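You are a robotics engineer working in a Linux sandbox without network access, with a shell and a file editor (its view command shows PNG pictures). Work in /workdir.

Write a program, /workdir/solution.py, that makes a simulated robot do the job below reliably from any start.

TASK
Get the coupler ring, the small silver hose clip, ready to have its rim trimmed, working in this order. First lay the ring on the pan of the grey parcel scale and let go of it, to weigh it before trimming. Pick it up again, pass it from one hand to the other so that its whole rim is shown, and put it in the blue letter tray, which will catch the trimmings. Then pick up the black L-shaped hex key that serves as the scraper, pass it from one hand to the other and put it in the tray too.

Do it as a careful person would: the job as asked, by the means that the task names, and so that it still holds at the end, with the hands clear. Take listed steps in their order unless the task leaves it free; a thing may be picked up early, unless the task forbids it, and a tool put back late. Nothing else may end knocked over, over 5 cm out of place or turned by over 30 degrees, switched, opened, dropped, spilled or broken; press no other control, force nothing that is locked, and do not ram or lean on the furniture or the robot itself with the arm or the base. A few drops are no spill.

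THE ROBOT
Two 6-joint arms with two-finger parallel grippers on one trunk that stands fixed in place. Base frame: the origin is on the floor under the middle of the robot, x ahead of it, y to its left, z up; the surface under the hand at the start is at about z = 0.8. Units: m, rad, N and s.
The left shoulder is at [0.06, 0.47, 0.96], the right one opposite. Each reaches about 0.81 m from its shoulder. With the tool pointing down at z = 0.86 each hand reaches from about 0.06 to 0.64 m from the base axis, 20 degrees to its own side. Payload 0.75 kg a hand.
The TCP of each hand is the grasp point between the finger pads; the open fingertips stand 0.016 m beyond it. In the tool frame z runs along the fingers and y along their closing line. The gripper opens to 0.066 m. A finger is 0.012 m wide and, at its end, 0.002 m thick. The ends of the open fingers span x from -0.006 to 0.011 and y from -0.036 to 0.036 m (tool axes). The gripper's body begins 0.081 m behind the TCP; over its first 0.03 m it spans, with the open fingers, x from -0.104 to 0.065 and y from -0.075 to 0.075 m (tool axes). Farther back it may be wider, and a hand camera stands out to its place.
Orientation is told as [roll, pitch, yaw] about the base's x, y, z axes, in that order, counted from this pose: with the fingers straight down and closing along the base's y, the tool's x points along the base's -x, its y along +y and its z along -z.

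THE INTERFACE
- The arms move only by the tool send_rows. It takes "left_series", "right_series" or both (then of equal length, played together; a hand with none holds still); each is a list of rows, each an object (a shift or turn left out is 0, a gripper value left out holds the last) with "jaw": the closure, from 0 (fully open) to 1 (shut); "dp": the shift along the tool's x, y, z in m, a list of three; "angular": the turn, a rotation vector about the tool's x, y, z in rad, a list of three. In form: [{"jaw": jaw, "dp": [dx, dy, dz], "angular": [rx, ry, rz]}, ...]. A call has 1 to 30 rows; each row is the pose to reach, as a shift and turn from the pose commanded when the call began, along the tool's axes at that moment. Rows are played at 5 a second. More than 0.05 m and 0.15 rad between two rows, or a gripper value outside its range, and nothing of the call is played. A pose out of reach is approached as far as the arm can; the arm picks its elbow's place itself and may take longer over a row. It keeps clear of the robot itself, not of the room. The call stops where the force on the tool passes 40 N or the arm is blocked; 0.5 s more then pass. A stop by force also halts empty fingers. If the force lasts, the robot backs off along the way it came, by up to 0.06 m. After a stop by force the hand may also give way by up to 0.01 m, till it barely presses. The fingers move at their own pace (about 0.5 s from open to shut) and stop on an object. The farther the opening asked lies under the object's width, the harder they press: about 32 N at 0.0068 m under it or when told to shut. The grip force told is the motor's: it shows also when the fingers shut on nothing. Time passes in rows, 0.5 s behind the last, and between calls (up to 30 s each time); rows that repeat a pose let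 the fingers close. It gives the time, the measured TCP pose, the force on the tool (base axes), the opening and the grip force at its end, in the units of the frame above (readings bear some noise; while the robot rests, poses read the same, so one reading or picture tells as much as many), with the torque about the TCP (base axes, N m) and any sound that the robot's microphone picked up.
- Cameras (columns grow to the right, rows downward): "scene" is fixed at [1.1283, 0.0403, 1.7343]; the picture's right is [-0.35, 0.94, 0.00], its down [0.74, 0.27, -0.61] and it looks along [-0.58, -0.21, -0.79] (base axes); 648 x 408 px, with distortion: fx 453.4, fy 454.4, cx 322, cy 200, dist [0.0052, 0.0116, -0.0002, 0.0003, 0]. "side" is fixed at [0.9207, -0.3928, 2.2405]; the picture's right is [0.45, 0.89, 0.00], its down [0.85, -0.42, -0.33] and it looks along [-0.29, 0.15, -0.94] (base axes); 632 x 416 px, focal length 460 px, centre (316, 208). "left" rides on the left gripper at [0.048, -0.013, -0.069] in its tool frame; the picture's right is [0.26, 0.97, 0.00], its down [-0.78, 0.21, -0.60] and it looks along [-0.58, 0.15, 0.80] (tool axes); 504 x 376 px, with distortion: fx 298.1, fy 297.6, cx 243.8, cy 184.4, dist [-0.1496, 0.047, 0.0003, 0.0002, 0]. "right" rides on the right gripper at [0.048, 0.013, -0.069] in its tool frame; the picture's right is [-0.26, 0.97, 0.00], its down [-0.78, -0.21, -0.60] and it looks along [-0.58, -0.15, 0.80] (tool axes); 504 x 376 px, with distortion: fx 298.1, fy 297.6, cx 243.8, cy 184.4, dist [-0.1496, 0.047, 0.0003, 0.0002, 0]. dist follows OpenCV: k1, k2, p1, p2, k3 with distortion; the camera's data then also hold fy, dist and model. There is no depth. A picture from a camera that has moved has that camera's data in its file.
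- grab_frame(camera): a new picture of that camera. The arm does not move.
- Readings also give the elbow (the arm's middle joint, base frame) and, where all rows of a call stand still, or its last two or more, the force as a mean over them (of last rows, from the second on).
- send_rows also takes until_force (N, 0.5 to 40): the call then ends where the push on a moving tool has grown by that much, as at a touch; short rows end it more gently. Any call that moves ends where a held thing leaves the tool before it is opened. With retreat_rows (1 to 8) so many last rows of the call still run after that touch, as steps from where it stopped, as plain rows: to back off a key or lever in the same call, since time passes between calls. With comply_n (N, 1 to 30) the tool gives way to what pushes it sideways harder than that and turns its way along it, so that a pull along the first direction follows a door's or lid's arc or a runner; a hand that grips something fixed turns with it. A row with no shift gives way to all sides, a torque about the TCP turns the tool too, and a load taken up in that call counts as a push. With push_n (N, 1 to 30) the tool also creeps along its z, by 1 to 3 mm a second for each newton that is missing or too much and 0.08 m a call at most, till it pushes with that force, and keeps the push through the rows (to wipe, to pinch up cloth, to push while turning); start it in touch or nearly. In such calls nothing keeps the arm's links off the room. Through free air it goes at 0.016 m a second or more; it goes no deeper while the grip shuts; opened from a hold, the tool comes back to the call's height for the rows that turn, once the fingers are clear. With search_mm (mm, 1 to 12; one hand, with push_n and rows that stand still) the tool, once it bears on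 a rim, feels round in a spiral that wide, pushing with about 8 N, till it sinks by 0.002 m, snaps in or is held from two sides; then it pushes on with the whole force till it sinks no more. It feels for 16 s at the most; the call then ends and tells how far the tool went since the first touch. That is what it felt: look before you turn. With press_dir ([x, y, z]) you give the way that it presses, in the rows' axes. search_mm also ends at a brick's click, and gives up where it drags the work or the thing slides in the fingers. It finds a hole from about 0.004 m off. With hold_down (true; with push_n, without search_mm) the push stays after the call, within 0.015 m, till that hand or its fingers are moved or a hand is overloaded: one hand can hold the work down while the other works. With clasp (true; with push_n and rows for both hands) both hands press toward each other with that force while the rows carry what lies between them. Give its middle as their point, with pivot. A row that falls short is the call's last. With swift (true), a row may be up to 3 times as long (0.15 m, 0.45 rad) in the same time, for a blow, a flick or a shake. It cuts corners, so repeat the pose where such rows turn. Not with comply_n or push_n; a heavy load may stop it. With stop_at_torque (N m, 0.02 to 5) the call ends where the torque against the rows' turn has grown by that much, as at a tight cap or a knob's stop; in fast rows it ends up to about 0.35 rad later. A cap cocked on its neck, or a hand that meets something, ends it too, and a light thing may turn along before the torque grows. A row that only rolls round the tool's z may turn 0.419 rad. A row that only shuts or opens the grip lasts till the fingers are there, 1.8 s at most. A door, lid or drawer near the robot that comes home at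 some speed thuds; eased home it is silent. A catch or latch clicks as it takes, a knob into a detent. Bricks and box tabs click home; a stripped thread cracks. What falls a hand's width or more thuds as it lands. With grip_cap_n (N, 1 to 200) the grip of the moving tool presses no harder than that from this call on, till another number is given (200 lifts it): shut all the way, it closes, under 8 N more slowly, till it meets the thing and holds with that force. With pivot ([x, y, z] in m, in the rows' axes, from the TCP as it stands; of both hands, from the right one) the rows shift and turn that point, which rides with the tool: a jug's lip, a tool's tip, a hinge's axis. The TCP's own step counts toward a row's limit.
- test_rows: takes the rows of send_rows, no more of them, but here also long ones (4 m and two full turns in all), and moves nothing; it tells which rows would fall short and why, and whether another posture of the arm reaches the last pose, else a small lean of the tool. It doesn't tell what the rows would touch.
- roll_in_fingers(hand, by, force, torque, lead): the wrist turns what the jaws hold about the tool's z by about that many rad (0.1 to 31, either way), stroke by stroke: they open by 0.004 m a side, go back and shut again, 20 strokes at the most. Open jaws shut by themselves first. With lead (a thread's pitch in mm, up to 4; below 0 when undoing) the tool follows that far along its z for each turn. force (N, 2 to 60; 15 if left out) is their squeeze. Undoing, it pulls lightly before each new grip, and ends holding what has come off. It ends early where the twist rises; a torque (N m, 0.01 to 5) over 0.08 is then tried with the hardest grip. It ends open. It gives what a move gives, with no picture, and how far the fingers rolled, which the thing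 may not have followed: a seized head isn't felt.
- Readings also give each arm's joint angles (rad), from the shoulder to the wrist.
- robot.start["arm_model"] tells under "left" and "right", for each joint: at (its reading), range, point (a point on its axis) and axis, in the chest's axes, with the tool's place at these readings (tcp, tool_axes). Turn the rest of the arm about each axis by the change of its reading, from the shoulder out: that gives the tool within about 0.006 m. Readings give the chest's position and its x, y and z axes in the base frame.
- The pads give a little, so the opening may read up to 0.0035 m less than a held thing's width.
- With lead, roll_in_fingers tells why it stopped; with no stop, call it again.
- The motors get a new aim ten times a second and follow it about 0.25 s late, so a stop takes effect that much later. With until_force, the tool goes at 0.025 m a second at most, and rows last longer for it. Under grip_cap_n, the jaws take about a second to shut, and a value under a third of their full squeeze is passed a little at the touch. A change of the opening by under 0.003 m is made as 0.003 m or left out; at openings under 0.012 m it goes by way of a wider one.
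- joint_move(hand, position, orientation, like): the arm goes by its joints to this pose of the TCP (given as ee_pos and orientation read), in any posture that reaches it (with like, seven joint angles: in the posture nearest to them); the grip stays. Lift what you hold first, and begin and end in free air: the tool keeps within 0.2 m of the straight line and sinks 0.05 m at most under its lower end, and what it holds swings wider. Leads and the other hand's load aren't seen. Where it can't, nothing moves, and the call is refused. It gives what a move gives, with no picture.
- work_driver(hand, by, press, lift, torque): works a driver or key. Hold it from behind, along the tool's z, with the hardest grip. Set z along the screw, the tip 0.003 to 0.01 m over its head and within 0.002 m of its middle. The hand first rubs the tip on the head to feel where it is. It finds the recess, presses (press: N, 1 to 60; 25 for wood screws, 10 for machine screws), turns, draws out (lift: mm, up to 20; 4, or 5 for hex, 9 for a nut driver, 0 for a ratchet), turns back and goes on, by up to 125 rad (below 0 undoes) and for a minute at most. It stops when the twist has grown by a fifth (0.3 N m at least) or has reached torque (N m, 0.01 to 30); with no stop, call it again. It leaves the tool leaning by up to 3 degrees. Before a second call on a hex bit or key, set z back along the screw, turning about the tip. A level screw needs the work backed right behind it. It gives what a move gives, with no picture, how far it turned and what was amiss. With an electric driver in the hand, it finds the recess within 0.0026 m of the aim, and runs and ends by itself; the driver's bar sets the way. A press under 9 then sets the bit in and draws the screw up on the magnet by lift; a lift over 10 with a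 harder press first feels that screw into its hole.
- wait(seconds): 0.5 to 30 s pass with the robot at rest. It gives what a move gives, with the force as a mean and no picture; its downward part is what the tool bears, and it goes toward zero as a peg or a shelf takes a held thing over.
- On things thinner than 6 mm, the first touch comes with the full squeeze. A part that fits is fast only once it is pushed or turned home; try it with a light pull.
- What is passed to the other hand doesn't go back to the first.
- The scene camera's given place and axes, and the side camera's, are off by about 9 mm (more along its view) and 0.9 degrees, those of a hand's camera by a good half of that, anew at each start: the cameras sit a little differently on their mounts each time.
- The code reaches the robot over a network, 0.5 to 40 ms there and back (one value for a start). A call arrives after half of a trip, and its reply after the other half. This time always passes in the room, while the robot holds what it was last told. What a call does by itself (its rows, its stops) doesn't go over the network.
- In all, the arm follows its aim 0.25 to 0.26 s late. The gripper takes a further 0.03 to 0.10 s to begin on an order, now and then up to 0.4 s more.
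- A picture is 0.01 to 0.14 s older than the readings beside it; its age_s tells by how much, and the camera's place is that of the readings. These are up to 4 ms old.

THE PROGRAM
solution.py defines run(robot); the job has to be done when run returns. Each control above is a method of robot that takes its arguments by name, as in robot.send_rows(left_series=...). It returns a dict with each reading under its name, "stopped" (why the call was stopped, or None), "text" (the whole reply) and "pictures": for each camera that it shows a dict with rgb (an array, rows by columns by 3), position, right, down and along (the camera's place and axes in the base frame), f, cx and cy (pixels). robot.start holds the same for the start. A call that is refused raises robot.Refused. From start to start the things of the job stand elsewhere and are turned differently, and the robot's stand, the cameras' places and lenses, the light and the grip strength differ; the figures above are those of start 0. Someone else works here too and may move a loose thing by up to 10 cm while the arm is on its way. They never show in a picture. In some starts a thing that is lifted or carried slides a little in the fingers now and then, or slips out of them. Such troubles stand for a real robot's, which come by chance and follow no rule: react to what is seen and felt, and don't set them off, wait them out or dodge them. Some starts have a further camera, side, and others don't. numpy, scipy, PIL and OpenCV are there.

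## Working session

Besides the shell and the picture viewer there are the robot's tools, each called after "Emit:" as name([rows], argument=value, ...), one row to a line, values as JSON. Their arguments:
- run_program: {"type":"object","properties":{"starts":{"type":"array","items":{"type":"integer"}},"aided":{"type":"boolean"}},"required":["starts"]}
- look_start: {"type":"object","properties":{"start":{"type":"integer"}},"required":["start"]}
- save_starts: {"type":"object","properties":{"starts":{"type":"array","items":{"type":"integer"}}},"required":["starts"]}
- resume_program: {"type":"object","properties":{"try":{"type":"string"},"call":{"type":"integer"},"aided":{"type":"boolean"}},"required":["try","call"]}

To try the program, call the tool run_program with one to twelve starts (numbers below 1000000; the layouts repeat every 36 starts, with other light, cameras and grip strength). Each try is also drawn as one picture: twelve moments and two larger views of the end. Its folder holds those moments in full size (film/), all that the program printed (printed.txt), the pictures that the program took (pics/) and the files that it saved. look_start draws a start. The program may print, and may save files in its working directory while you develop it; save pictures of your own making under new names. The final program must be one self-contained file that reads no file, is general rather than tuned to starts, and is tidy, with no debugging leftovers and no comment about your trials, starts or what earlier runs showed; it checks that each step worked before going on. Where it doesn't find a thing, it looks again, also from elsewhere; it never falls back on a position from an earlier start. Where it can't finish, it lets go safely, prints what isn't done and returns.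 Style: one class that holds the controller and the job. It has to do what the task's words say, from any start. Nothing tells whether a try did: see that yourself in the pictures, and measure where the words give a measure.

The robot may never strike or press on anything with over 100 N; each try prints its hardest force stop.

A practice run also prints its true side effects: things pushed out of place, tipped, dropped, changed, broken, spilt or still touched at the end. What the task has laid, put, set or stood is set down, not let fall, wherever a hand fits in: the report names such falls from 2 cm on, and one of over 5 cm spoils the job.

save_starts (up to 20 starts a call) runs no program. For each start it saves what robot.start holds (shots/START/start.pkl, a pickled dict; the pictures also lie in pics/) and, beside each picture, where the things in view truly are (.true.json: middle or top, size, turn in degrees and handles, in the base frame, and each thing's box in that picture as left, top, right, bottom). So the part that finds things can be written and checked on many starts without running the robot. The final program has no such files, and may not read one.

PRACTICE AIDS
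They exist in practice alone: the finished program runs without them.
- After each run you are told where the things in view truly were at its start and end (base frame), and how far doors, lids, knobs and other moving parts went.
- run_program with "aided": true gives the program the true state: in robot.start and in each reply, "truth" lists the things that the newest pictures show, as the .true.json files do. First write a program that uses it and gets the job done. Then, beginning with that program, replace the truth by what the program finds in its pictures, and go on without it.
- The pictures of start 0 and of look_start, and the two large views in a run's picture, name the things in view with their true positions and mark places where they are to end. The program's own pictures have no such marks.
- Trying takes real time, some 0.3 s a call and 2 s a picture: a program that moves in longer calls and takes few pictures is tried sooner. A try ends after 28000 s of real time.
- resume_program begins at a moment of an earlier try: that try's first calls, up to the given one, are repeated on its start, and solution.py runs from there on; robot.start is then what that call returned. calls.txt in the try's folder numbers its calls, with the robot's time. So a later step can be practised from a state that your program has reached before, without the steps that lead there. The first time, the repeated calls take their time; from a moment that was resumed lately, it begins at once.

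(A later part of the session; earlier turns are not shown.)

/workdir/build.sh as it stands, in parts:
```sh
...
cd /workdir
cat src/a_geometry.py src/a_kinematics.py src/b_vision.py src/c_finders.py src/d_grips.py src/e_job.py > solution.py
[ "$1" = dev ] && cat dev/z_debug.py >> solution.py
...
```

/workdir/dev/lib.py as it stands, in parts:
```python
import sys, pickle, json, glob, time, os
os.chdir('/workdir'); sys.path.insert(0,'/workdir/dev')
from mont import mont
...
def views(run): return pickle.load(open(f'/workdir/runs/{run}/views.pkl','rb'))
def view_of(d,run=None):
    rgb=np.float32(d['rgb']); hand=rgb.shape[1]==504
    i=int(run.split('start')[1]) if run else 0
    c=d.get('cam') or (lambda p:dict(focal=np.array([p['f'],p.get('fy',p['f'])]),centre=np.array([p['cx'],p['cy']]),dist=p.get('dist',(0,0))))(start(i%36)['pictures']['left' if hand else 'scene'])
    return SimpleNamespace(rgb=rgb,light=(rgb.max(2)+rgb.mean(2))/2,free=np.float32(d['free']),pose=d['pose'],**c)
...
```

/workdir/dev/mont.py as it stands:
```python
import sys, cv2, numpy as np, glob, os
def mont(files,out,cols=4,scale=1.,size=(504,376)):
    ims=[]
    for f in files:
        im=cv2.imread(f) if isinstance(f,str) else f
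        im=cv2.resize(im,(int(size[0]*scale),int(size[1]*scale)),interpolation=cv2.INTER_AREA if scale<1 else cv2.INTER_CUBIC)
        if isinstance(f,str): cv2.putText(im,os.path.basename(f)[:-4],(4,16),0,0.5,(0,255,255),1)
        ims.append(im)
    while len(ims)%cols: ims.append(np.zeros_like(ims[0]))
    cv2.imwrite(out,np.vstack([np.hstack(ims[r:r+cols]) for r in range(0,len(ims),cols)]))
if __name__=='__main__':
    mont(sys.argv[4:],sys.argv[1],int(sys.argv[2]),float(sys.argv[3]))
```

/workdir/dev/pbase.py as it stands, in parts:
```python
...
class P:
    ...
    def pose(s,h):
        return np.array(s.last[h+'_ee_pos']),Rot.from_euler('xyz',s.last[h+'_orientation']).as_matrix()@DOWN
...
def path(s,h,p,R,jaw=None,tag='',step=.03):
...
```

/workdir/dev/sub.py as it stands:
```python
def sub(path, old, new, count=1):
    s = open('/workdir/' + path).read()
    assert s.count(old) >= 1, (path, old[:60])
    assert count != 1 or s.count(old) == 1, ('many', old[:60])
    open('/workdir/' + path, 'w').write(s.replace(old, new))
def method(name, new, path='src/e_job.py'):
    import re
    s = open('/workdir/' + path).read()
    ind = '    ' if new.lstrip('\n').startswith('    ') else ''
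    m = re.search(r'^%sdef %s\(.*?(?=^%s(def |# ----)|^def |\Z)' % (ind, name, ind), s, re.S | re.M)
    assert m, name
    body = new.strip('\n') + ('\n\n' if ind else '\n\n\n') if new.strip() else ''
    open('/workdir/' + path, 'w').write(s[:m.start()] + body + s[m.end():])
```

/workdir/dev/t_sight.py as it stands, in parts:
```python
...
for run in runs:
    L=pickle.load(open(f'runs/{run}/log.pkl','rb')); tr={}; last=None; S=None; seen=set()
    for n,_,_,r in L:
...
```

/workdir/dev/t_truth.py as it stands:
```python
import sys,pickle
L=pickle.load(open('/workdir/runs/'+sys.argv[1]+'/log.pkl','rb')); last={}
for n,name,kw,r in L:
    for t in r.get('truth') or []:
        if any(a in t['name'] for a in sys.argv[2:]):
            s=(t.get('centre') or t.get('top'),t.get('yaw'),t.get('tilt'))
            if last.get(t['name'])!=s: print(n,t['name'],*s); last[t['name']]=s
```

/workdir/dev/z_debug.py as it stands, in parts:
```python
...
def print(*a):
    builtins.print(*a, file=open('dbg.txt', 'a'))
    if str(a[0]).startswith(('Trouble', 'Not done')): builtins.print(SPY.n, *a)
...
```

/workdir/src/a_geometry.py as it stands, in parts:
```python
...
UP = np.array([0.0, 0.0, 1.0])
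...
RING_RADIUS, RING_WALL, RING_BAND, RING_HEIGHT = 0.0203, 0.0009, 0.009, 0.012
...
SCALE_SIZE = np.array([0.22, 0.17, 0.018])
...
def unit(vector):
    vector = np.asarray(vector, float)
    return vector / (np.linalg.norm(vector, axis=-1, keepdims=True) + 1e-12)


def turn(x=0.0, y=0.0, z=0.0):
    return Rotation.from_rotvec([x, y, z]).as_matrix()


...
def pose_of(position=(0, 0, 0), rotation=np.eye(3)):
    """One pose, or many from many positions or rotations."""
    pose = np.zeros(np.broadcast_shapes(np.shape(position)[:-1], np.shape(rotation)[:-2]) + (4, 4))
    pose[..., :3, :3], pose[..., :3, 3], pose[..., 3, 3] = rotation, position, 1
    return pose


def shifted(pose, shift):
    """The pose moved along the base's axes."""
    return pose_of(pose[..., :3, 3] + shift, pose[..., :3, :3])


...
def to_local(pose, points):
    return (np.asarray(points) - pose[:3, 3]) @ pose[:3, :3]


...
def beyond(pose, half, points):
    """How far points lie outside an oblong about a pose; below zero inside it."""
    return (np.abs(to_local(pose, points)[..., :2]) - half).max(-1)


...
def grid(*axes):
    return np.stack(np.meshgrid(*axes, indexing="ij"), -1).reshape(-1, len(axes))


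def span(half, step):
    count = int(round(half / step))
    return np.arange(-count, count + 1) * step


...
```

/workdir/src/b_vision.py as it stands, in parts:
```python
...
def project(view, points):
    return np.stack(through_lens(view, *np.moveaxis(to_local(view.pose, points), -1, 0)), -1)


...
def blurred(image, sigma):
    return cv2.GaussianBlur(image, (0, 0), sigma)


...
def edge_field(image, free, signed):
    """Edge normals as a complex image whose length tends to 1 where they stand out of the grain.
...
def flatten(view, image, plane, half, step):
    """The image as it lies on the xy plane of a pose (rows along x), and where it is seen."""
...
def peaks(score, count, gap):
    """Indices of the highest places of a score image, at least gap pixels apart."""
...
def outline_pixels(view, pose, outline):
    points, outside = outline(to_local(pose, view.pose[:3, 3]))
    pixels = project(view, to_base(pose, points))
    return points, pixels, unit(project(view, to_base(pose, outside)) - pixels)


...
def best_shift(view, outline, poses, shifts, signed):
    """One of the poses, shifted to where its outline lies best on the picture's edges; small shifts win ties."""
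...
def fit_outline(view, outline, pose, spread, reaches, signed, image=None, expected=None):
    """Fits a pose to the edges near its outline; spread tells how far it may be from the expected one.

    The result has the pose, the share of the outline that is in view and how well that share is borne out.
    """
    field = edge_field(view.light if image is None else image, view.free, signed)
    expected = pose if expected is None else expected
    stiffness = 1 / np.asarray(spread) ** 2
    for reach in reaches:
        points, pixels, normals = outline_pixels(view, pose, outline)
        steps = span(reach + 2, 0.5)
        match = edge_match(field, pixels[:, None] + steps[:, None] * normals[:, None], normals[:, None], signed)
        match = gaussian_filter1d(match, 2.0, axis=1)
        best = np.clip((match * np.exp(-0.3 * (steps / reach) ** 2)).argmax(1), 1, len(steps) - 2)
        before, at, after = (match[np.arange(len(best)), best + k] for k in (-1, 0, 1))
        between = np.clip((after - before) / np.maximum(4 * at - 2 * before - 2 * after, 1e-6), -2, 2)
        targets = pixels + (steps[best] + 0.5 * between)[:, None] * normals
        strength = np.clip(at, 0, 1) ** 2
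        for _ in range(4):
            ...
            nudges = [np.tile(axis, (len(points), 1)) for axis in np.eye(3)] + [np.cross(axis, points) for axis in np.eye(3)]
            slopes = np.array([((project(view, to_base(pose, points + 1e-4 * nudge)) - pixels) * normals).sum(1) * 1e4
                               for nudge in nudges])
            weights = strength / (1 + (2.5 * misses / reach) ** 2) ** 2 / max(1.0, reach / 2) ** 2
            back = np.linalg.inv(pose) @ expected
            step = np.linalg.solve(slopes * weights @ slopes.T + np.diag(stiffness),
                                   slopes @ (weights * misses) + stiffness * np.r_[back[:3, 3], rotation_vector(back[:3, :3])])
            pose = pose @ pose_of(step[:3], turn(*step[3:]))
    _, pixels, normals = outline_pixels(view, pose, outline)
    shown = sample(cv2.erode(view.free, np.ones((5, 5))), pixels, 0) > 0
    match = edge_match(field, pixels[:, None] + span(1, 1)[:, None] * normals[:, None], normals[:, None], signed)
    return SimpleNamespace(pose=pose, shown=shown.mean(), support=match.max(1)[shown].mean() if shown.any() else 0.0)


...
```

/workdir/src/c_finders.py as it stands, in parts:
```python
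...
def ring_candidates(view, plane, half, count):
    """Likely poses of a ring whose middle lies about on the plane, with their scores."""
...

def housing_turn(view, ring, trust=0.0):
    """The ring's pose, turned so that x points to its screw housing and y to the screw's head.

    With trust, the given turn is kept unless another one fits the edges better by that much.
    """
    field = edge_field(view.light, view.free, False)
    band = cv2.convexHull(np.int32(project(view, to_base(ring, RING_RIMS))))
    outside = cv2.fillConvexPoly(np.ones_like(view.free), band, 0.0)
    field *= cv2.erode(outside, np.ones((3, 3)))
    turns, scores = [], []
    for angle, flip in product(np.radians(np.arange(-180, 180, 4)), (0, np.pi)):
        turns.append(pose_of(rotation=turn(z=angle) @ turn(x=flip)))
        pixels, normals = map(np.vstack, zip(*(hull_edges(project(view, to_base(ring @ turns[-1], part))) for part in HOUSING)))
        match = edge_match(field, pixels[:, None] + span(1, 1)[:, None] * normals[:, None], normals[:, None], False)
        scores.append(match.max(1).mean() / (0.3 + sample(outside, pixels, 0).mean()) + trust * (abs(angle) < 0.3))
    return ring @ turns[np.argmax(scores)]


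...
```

Emit:
run_program(starts=[0,4,6,5,10,11], aided=true)

```text
start 0: the program ran to its end; ended at 1222 s after 682 calls; force stops 1, the hardest at 40 N; side effects: hose clip was dropped, not set down; hose clip was let fall 6 cm into its place; picture: runs/013_start0/film.png
truly, at the start (base frame, m): hose clip middle [0.337, 0.019, 0.806], turned -90.0 degrees; parcel scale pan top [0.353, -0.27, 0.818], turned -90.0 degrees; rack letter tray top [0.751, -0.181, 0.804], turned 48.0 degrees; hex key middle [0.303, -0.105, 0.802], turned -147.0 degrees; parcel scale tare button middle [0.249, -0.325, 0.819], slid to -0.0 (shut 0.0, open 0.002); parcel scale middle [0.335, -0.27, 0.809], turned -90.0 degrees
truly, at the end (base frame, m): hose clip middle [0.324, -0.136, 0.819], turned -55.0 degrees; parcel scale pan top [0.353, -0.27, 0.818], turned -90.0 degrees; rack letter tray top [0.751, -0.181, 0.804], turned 48.0 degrees; hex key middle [0.303, -0.105, 0.802], turned -147.0 degrees; parcel scale tare button middle [0.249, -0.326, 0.819], slid to -0.0 (shut 0.0, open 0.002); parcel scale middle [0.335, -0.27, 0.809], turned -90.0 degrees
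truly, parts that move: parcel scale tare button slides from 0 (shut) to 2 (open) mm: -0 at the start, -0 to -0 on the way, -0 at the end; barcode scanner trigger turns from 0 (shut) to 12 (open) degrees: -0 at the start, -0 to -0 on the way, -0 at the end; station emergency stop slides from 0 (shut) to 7 (open) mm: 0 at the start, 0 to 0 on the way, 0 at the end; station stop button slides from 0 (shut) to 4 (open) mm: -0 at the start, -0 to -0 on the way, -0 at the end; station start button slides from 0 (shut) to 4 (open) mm: -0 at the start, -0 to -0 on the way, -0 at the end; direction switch turns from 0 (shut) to 90 (open) degrees: 0 at the start, 0 to 0 on the way, 0 at the end; main switch turns from 0 (shut) to 90 (open) degrees: 90 at the start, 90 to 90 on the way, 90 at the end
49 Trouble in weighing the ring: the ring hasn't come to lie in its place at the scale
119 Trouble in passing the ring and putting it in the tray: the ring slipped out of the left hand
202 Trouble in passing the ring and putting it in the tray: the ring is no longer where it was
220 Trouble in passing the ring and putting it in the tray: the ring is no longer where it was
314 Trouble in passing the ring and putting it in the tray: the ring is no longer where it was
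319 Trouble in passing the ring and putting it in the tray: the ring is no longer where it was
388 Trouble in passing the ring and putting it in the tray: the ring is no longer where it was
416 Trouble in passing the ring and putting it in the tray: the ring is no longer where it was
499 Trouble in passing the ring and putting it in the tray: the ring is no longer where it was
534 Trouble in passing the ring and putting it in the tray: the ring is no longer where it was
600 Trouble in passing the ring and putting it in the tray: the ring is no longer where it was
605 Trouble in passing the ring and putting it in the tray: the ring is no longer where it was
680 Trouble in passing the ring and putting it in the tray: the ring is no longer where it was
682 Not done: passing the ring and putting it in the tray; passing the key and putting it in the tray; checking the tray

start 4: the program ran to its end; ended at 323 s after 206 calls; force stops 0; side effects: none; picture: runs/013_start4/film.png
truly, at the start (base frame, m): hose clip middle [0.337, 0.156, 0.806], turned -116.0 degrees; parcel scale pan top [0.343, -0.259, 0.818], turned -90.0 degrees; rack letter tray top [0.71, -0.125, 0.804], turned 47.0 degrees; hex key middle [0.289, 0.039, 0.802], turned -5.0 degrees; parcel scale middle [0.325, -0.259, 0.809], turned -90.0 degrees; parcel scale tare button middle [0.239, -0.314, 0.819], slid to -0.0 (shut 0.0, open 0.002)
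truly, at the end (base frame, m): hose clip middle [0.63, -0.14, 0.809], turned -129.0 degrees; parcel scale pan top [0.343, -0.259, 0.818], turned -90.0 degrees; rack letter tray top [0.71, -0.126, 0.804], turned 46.0 degrees; hex key middle [0.56, -0.111, 0.806], turned 8.0 degrees; parcel scale tare button middle [0.239, -0.314, 0.819], slid to -0.0 (shut 0.0, open 0.002); parcel scale middle [0.325, -0.259, 0.809], turned -90.0 degrees
truly, parts that move: parcel scale tare button slides from 0 (shut) to 2 (open) mm: -0 at the start, -0 to -0 on the way, -0 at the end; station emergency stop slides from 0 (shut) to 7 (open) mm: 0 at the start, 0 to 0 on the way, 0 at the end; station stop button slides from 0 (shut) to 4 (open) mm: -0 at the start, -0 to -0 on the way, -0 at the end; station start button slides from 0 (shut) to 4 (open) mm: -0 at the start, -0 to -0 on the way, -0 at the end; direction switch turns from 0 (shut) to 90 (open) degrees: 0 at the start, 0 to 0 on the way, 0 at the end
119 Trouble in passing the key and putting it in the tray: the key is no longer where it was
139 Trouble in passing the key and putting it in the tray: the key slipped out of the left hand

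start 6: the program ran to its end; ended at 299 s after 193 calls; force stops 3, the hardest at 40 N; side effects: none; picture: runs/013_start6/film.png
truly, at the start (base frame, m): hose clip middle [0.343, 0.272, 0.806], turned 44.0 degrees; parcel scale pan top [0.343, 0.003, 0.818], turned -90.0 degrees; rack letter tray top [0.723, 0.151, 0.804], turned -47.0 degrees; hex key middle [0.37, 0.161, 0.802], turned 78.0 degrees; parcel scale tare button middle [0.239, -0.052, 0.819], slid to -0.0 (shut 0.0, open 0.002); parcel scale middle [0.325, 0.003, 0.809], turned -90.0 degrees
truly, at the end (base frame, m): hose clip middle [0.656, 0.189, 0.809], turned -3.0 degrees; parcel scale pan top [0.343, 0.003, 0.818], turned -90.0 degrees; rack letter tray top [0.725, 0.154, 0.804], turned -47.0 degrees; hex key middle [0.611, 0.113, 0.806], turned 114.0 degrees; parcel scale tare button middle [0.239, -0.052, 0.819], slid to -0.0 (shut 0.0, open 0.002)
truly, parts that move: parcel scale tare button slides from 0 (shut) to 2 (open) mm: -0 at the start, -0 to -0 on the way, -0 at the end; main switch turns from 0 (shut) to 90 (open) degrees: 90 at the start, 90 to 90 on the way, 90 at the end; direction switch turns from 0 (shut) to 90 (open) degrees: 0 at the start, 0 to 0 on the way, 0 at the end; station start button slides from 0 (shut) to 4 (open) mm: -0 at the start, -0 to -0 on the way, -0 at the end; station stop button slides from 0 (shut) to 4 (open) mm: -0 at the start, -0 to -0 on the way, -0 at the end; station emergency stop slides from 0 (shut) to 7 (open) mm: 0 at the start, 0 to 0 on the way, 0 at the end
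63 Trouble in passing the ring and putting it in the tray: the ring is no longer where it was

start 5: the program ran to its end; ended at 341 s after 206 calls; force stops 0; side effects: none; picture: runs/013_start5/film.png
truly, at the start (base frame, m): hose clip middle [0.223, 0.108, 0.806], turned -174.0 degrees; parcel scale pan top [0.343, -0.162, 0.818], turned -90.0 degrees; rack letter tray top [0.634, -0.011, 0.804], turned 168.0 degrees; hex key middle [0.334, 0.071, 0.802], turned 157.0 degrees; parcel scale middle [0.325, -0.162, 0.809], turned -90.0 degrees; parcel scale tare button middle [0.239, -0.217, 0.819], slid to -0.0 (shut 0.0, open 0.002); letter tray middle [0.634, -0.011, 0.832], turned 168.0 degrees
truly, at the end (base frame, m): hose clip middle [0.538, -0.08, 0.809], turned 168.0 degrees; parcel scale pan top [0.343, -0.162, 0.818], turned -90.0 degrees; rack letter tray top [0.639, -0.009, 0.804], turned 168.0 degrees; hex key middle [0.571, -0.134, 0.806], turned -1.0 degrees; parcel scale tare button middle [0.239, -0.217, 0.819], slid to -0.0 (shut 0.0, open 0.002); parcel scale middle [0.325, -0.162, 0.809], turned -90.0 degrees
truly, parts that move: parcel scale tare button slides from 0 (shut) to 2 (open) mm: -0 at the start, -0 to -0 on the way, -0 at the end
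19 Trouble in weighing the ring: the ring is no longer where it was
162 Trouble in passing the key and putting it in the tray: the right hand shut to 0.0015 m, so not on the key

start 10: the program ran to its end; ended at 310 s after 182 calls; force stops 0; side effects: none; picture: runs/013_start10/film.png
truly, at the start (base frame, m): hose clip middle [0.395, 0.103, 0.806], turned -30.0 degrees; parcel scale pan top [0.343, -0.286, 0.818], turned -90.0 degrees; rack letter tray top [0.689, -0.155, 0.804], turned 52.0 degrees; hex key middle [0.223, -0.059, 0.802], turned -91.0 degrees; parcel scale middle [0.325, -0.286, 0.809], turned -90.0 degrees; parcel scale tare button middle [0.239, -0.341, 0.819], slid to -0.0 (shut 0.0, open 0.002); letter tray middle [0.689, -0.155, 0.832], turned 52.0 degrees
truly, at the end (base frame, m): hose clip middle [0.642, -0.209, 0.809], turned 58.0 degrees; parcel scale pan top [0.343, -0.286, 0.818], turned -90.0 degrees; rack letter tray top [0.69, -0.155, 0.804], turned 52.0 degrees; hex key middle [0.567, -0.153, 0.806], turned -31.0 degrees; parcel scale tare button middle [0.239, -0.341, 0.819], slid to -0.0 (shut 0.0, open 0.002); parcel scale middle [0.325, -0.286, 0.809], turned -90.0 degrees
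truly, parts that move: parcel scale tare button slides from 0 (shut) to 2 (open) mm: -0 at the start, -0 to -0 on the way, -0 at the end; station stop button slides from 0 (shut) to 4 (open) mm: -0 at the start, -0 to -0 on the way, -0 at the end; station start button slides from 0 (shut) to 4 (open) mm: -0 at the start, -0 to -0 on the way, -0 at the end; direction switch turns from 0 (shut) to 90 (open) degrees: 0 at the start, 0 to 0 on the way, 0 at the end; station emergency stop slides from 0 (shut) to 7 (open) mm: 0 at the start, 0 to 0 on the way, 0 at the end; main switch turns from 0 (shut) to 90 (open) degrees: 90 at the start, 90 to 90 on the way, 90 at the end

start 11: the program ran to its end; ended at 362 s after 219 calls; force stops 0; side effects: none; picture: runs/013_start11/film.png
truly, at the start (base frame, m): hose clip middle [0.452, 0.036, 0.806], turned -78.0 degrees; parcel scale pan top [0.343, -0.266, 0.818], turned -90.0 degrees; rack letter tray top [0.71, -0.148, 0.804], turned 103.0 degrees; hex key middle [0.235, -0.048, 0.789], turned -174.0 degrees; parcel scale middle [0.325, -0.266, 0.809], turned -90.0 degrees; parcel scale tare button middle [0.239, -0.321, 0.819], slid to -0.0 (shut 0.0, open 0.002); letter tray middle [0.71, -0.148, 0.832], turned 103.0 degrees
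truly, at the end (base frame, m): hose clip middle [0.58, -0.13, 0.809], turned 139.0 degrees; parcel scale pan top [0.343, -0.266, 0.818], turned -90.0 degrees; rack letter tray top [0.714, -0.149, 0.804], turned 103.0 degrees; hex key middle [0.632, -0.221, 0.806], turned 74.0 degrees; parcel scale tare button middle [0.239, -0.321, 0.819], slid to -0.0 (shut 0.0, open 0.002); parcel scale middle [0.325, -0.266, 0.809], turned -90.0 degrees
truly, parts that move: parcel scale tare button slides from 0 (shut) to 2 (open) mm: -0 at the start, -0 to -0 on the way, -0 at the end; station emergency stop slides from 0 (shut) to 7 (open) mm: 0 at the start, 0 to 0 on the way, 0 at the end; main switch turns from 0 (shut) to 90 (open) degrees: 90 at the start, 90 to 90 on the way, 90 at the end; direction switch turns from 0 (shut) to 90 (open) degrees: 0 at the start, 0 to 0 on the way, 0 at the end; station start button slides from 0 (shut) to 4 (open) mm: -0 at the start, -0 to -0 on the way, -0 at the end; station stop button slides from 0 (shut) to 4 (open) mm: -0 at the start, -0 to -0 on the way, -0 at the end
```

```bash
cd /workdir && python3 dev/t_truth.py 013_start0 clip | awk '$1>112' | head -8; awk '/slipped/{f=1} f' runs/013_start0/dbg.txt | cut -c1-130 | head -52 | grep -v "q 0.0[0-3]"
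```

```text
114 hose clip [0.324, -0.235, 0.824] -138.0 0
115 hose clip [0.324, -0.23, 0.846] -138.0 2
116 hose clip [0.324, -0.23, 0.854] -138.0 1
117 hose clip [0.324, -0.136, 0.819] -55.0 91
Trouble in passing the ring and putting it in the tray: the ring slipped out of the left hand
[119] t192 recover 
[121] t195 find ring
  [125] sight ring q 0.08 sup 0.32 shown 1.00 at [ 0.411 -0.191  0.822] off [43. 28. -2.]
  [127] sight ring q 0.09 sup 0.37 shown 1.00 at [ 0.411 -0.19   0.823] off [0. 1. 1.]
  [140] sight ring q 0.05 sup 0.30 shown 0.97 at [ 0.822 -0.353  0.806] off [ 62. -28.  -3.]
  [144] sight ring q 0.10 sup 0.40 shown 1.00 at [ 0.398 -0.2    0.823] off [-2.  0. 23.]
  [146] sight ring q 0.10 sup 0.36 shown 1.00 at [ 0.219 -0.196  0.806] off [-31.   4.   6.]
  [148] sight ring q 0.04 sup 0.21 shown 1.00 at [ 0.595 -0.178  0.806] off [45. 22.  6.]
  [150] sight ring q 0.10 sup 0.31 shown 1.00 at [ 0.223 -0.307  0.808] off [-177.   93.    8.]
  [152] sight ring q 0.10 sup 0.37 shown 1.00 at [ 0.22  -0.32   0.806] off [ -3. -13.  -2.]
  [154] sight ring q 0.10 sup 0.38 shown 1.00 at [ 0.231 -0.307  0.804] off [-19.  93.   4.]
  [156] sight ring q 0.04 sup 0.24 shown 1.00 at [0.215 0.07  0.806] off [-185.   70.    6.]
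  [165] sight ring q 0.05 sup 0.30 shown 1.00 at [ 0.223 -0.091  0.805] off [  2. -22.  -1.]
  [170] sight ring q 0.06 sup 0.46 shown 0.65 at [ 0.408 -0.199  0.807] off [-142. -199.    7.]
  [182] sight ring q 0.04 sup 0.21 shown 1.00 at [0.222 0.078 0.805] off [ -28. -122.    5.]
  [188] sight ring q 0.06 sup 0.24 shown 1.00 at [0.224 0.3   0.804] off [-176. -100.    4.]
  [190] sight ring q 0.04 sup 0.34 shown 0.68 at [0.189 0.238 0.804] off [-35. -62.  -0.]
  [192] sight ring q 0.04 sup 0.22 shown 1.00 at [0.274 0.557 0.806] off [ 24. 157.   6.]
  [194] sight ring q 0.05 sup 0.27 shown 1.00 at [0.28  0.564 0.806] off [6. 8. 0.]
[198] t329 survey right tray
    box now [ 0.748 -0.167]
[198] t329 pick_up right ring
  [202] look_closer ring sup 0.24 shown 1.00 moved [ 8.7 -9.4 -1.2] rot [-0. -0. -0.] hturn 16
Trouble in passing the ring and putting it in the tray: the ring is no longer where it was
[202] t342 recover 
[202] t342 find ring
  [204] sight ring q 0.13 sup 0.45 shown 1.00 at [ 0.23  -0.19   0.825] off [11.  5. 19.]
  [216] sight ring q 0.17 sup 0.50 shown 1.00 at [ 0.232 -0.188  0.823] off [-18.  12.  23.]
[216] t360 survey right tray
    box now [ 0.748 -0.167]
[216] t360 pick_up left ring
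  [220] look_closer ring sup 0.25 shown 1.00 moved [13.5 -8.9  1. ] rot [-0. -0. -0.] hturn -176
Trouble in passing the ring and putting it in the tray: the ring is no longer where it was
[220] t372 recover 
```

```bash
cd /workdir && python3 dev/mont.py v/a.png 3 1 runs/013_start0/ov_{125,127,146,216,152,165}.jpg
```

```text
(no output)
```

View /workdir/v/a.png

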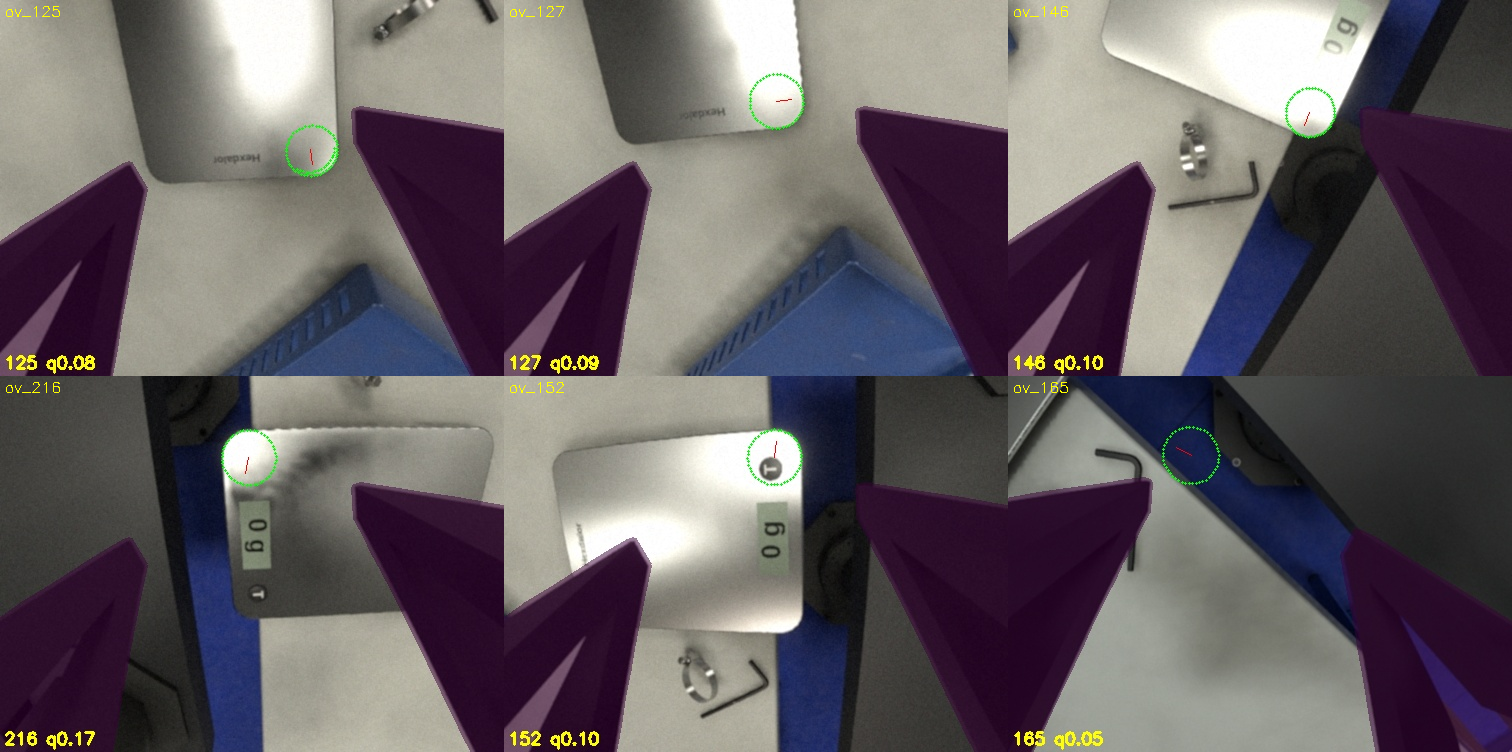

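```bash
cd /workdir && cat > /tmp/e6.py <<'E'
import sys; sys.path.insert(0,'/workdir/dev')
from sub import sub, method
sub('src/c_finders.py','''def housing_turn(''','''def tumbled_ring_candidates(view, plane, half, count):
    """Likely poses of a ring that leans on something or stands on its edge, where edges of all directions crowd."""
    flat, seen, points = flatten(view, view.light, shifted(plane, 0.012 * UP), half, 0.001)
    field = edge_field(flat, seen, False)
    crowd = blurred(np.abs(field), 11) - np.hypot(blurred(field.real, 11), blurred(field.imag, 11))
    stands = [pose_of([0, 0, RING_RADIUS * np.sin(tilt) + RING_HEIGHT / 2 * np.cos(tilt) - 0.018], turn(z=yaw) @ turn(x=tilt))
              for tilt, yaws in ((0.45, np.linspace(0, 2 * np.pi, 10)), (np.pi / 2, np.linspace(0, np.pi, 25))) for yaw in yaws[1:]]
    shifts = grid(span(0.02, 0.0015), span(0.02, 0.0015), span(0.008, 0.008))
    return [(best_shift(view, ring_outline, shifted(np.array(stands), points[at]), shifts, False), crowd[at])
            for at in peaks(crowd, count, 35)]


def housing_turn(''')
sub('src/b_vision.py','''    return SimpleNamespace(pose=pose, shown=shown.mean(), support=match.max(1)[shown].mean() if shown.any() else 0.0)
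''','''    return SimpleNamespace(pose=pose, shown=shown.mean(), support=match.max(1)[shown].mean() if shown.any() else 0.0,
                           points=points, match=match.max(1) * shown)
''')
sub('src/b_vision.py','    _, pixels, normals = outline_pixels(view, pose, outline)\n    shown','    points, pixels, normals = outline_pixels(view, pose, outline)\n    shown')
E
python3 /tmp/e6.py && cat > dev/t_ring.py <<'E'
from lib import *
from multiprocessing import Pool
cv2.setNumThreads(1)
def job(a):
    run,d,T,S,tilt=a; v=view_of(d,run); spot=d['spot']; out=[]
    for h in [.8]+[.818]*int(beyond(S,SCALE_SIZE[:2]/2,spot)<.03):
        plane=pose_of([*spot[:2],h+.006])
        for kind,C,t in ((0,ring_candidates(v,plane,(.2,.2),3),.03),(1,tumbled_ring_candidates(v,plane,(.2,.2),5) if h==.8 else [],.12)):
            for p,sc in C:
                f=fit_outline(v,ring_outline,p,[.01,.01,.008,t,t,.1],(4,2,2),False)
                out.append(dict(kind=kind,score=sc,sup=f.support,shown=f.shown,pts=f.points,match=f.match,pose=f.pose,true=np.linalg.norm((f.pose[:3,3]-T)[:2])<.045,eye=unit(to_local(f.pose,v.pose[:3,3]))))
    px=project(v,T); vis=20<px[0]<484 and 20<px[1]<356 and np.abs(T-spot)[:2].max()<.19 and v.free[int(px[1]),int(px[0])]>0
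    return dict(id='%s:%d'%(run.replace('start',''),d['n']),edge=45<tilt<135,vis=vis,c=out,d=d,run=run,T=T)
A=[]
for run in [os.path.basename(os.path.dirname(p)) for p in sorted(glob.glob('runs/01[03-9]*/views.pkl'))]:
    L=pickle.load(open(f'runs/{run}/log.pkl','rb')); tr={}; last=None; S=None; seen=set()
    for n,_,_,r in L:
        for t in r.get('truth') or []:
            if t['name']=='hose clip': last=t
            if t['name']=='parcel scale': S=pose_of([*t['centre'][:2],.8],turn(z=np.radians(t['yaw']+90)))
        tr[n]=last
    for d in views(run):
        if d['kind']=='sight' and tr.get(d['n']) and S is not None:
            T=np.array(tr[d['n']]['centre']); k=(tuple(np.round(d['pose'][:3,3]/.03)),tuple(np.round(T/.02)))
            if k not in seen: seen.add(k); A.append((run,d,T,S,tr[d['n']]['tilt']))
pickle.dump(Pool(2).map(job,A),open('/tmp/ring.pkl','wb')); print(len(A))
E
time python3 dev/t_ring.py && cat > dev/t_ring2.py <<'E'
from lib import *
R=pickle.load(open('/tmp/ring.pkl','rb'))
def sectors(c,n=8):
    a=np.int32((np.arctan2(c['pts'][:,1],c['pts'][:,0])+np.pi)/2/np.pi*n)%n
    return np.sort([c['match'][a==k].mean() for k in range(n)])
Q={'sup*shown':lambda c:c['sup']*c['shown'],'low half':lambda c:sectors(c)[:4].mean(),'low5*score':lambda c:np.sqrt(max(0,sectors(c)[:5].mean()*c['score']))}
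for nm,q in Q.items():
    print('==',nm)
    for kind in (0,1):
        T=sorted(max([q(c) for c in r['c'] if c['kind']==kind and c['true']]+[0]) for r in R if r['vis'] and r['edge']==bool(kind))
        F=sorted(((max([q(c) for c in r['c'] if c['kind']==kind and not c['true']]+[0]),r['id']) for r in R),reverse=True)
        print(' true',np.round(T if kind else np.percentile(T,[5,10,20,30,50,80]),2).tolist()); print(' false',['%s %.2f'%f[::-1] for f in F[:6]])
E
python3 dev/t_ring2.py
```

```text
292
== sup*shown
 true [0.25, 0.45, 0.52, 0.55, 0.62, 0.69]
 false ['013_0:512 0.51', '013_0:216 0.50', '013_0:602 0.49', '013_11:14 0.48', '013_0:460 0.47', '013_0:531 0.47']
 true [0.26, 0.37, 0.37, 0.4, 0.42, 0.43, 0.47, 0.48, 0.53, 0.57, 0.6, 0.61]
 false ['010_0:267 0.86', '013_0:521 0.85', '013_0:292 0.81', '013_11:155 0.80', '010_4:356 0.79', '013_0:602 0.78']
== low half
 true [0.14, 0.28, 0.42, 0.47, 0.53, 0.61]
 false ['013_0:460 0.33', '013_0:154 0.30', '013_0:292 0.30', '013_0:216 0.27', '013_0:204 0.25', '013_0:602 0.24']
 true [0.05, 0.2, 0.25, 0.29, 0.33, 0.34, 0.34, 0.36, 0.42, 0.43, 0.44, 0.45]
 false ['010_0:267 0.80', '013_0:521 0.79', '013_11:155 0.76', '010_4:356 0.76', '013_11:33 0.75', '013_0:292 0.74']
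== low5*score
 true [0.19, 0.32, 0.4, 0.42, 0.48, 0.56]
 false ['013_0:460 0.34', '013_0:216 0.33', '013_0:602 0.31', '010_0:251 0.30', '013_4:49 0.30', '013_0:154 0.30']
 true [0.18, 0.25, 0.32, 0.32, 0.32, 0.34, 0.35, 0.36, 0.37, 0.38, 0.38, 0.38]
 false ['013_0:521 0.58', '010_0:267 0.55', '013_11:14 0.53', '013_0:292 0.51', '010_7:189 0.50', '013_0:196 0.49']
real	2m18.600s
user	4m29.012s
sys	0m1.534s
```

```bash
cd /workdir && ls && wc -l src/*.py && cat build.sh && ls dev runs | head -80
```

```text
build.sh
dev
pics
reach.py
runs
shots
solution.py
src
start0
summ.py
v
  132 src/a_geometry.py
   90 src/a_kinematics.py
  267 src/b_vision.py
  158 src/c_finders.py
   65 src/d_grips.py
  707 src/e_job.py
 1419 total
#!/bin/bash
cd /workdir
cat src/a_geometry.py src/a_kinematics.py src/b_vision.py src/c_finders.py src/d_grips.py src/e_job.py > solution.py
[ "$1" = dev ] && cat dev/z_debug.py >> solution.py
python3 -c "import ast;ast.parse(open('/workdir/solution.py').read())"; wc -l solution.py
dev:
fing.pkl
fing.py
fing2.pkl
fing2.py
lag.py
lib.py
mock.py
mont.py
mounts.pkl
names.py
ov.py
p1.py
p2.py
p3.py
pbase.py
sub.py
t_box.py
t_crop.py
t_find.py
t_geo.py
t_house.py
t_lag.py
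t_mount.py
t_mount2.py
t_plan.py
t_ring.py
t_ring2.py
t_roll.py
t_show.py
t_sight.py
t_truth.py
z_debug.py

runs:
003_start0
004_start5
004_start8
005_start5
006_start8
007_start0
007_start1
007_start6
007_start9
008_start0
008_start17
008_start6
008_start9
009_start0
009_start6
009_start9
010_start0
010_start2
010_start3
010_start4
010_start6
010_start7
011_start4
012_start0
012_start10
012_start11
012_start4
012_start5
012_start6
013_start0
013_start10
013_start11
013_start4
013_start5
013_start6
```

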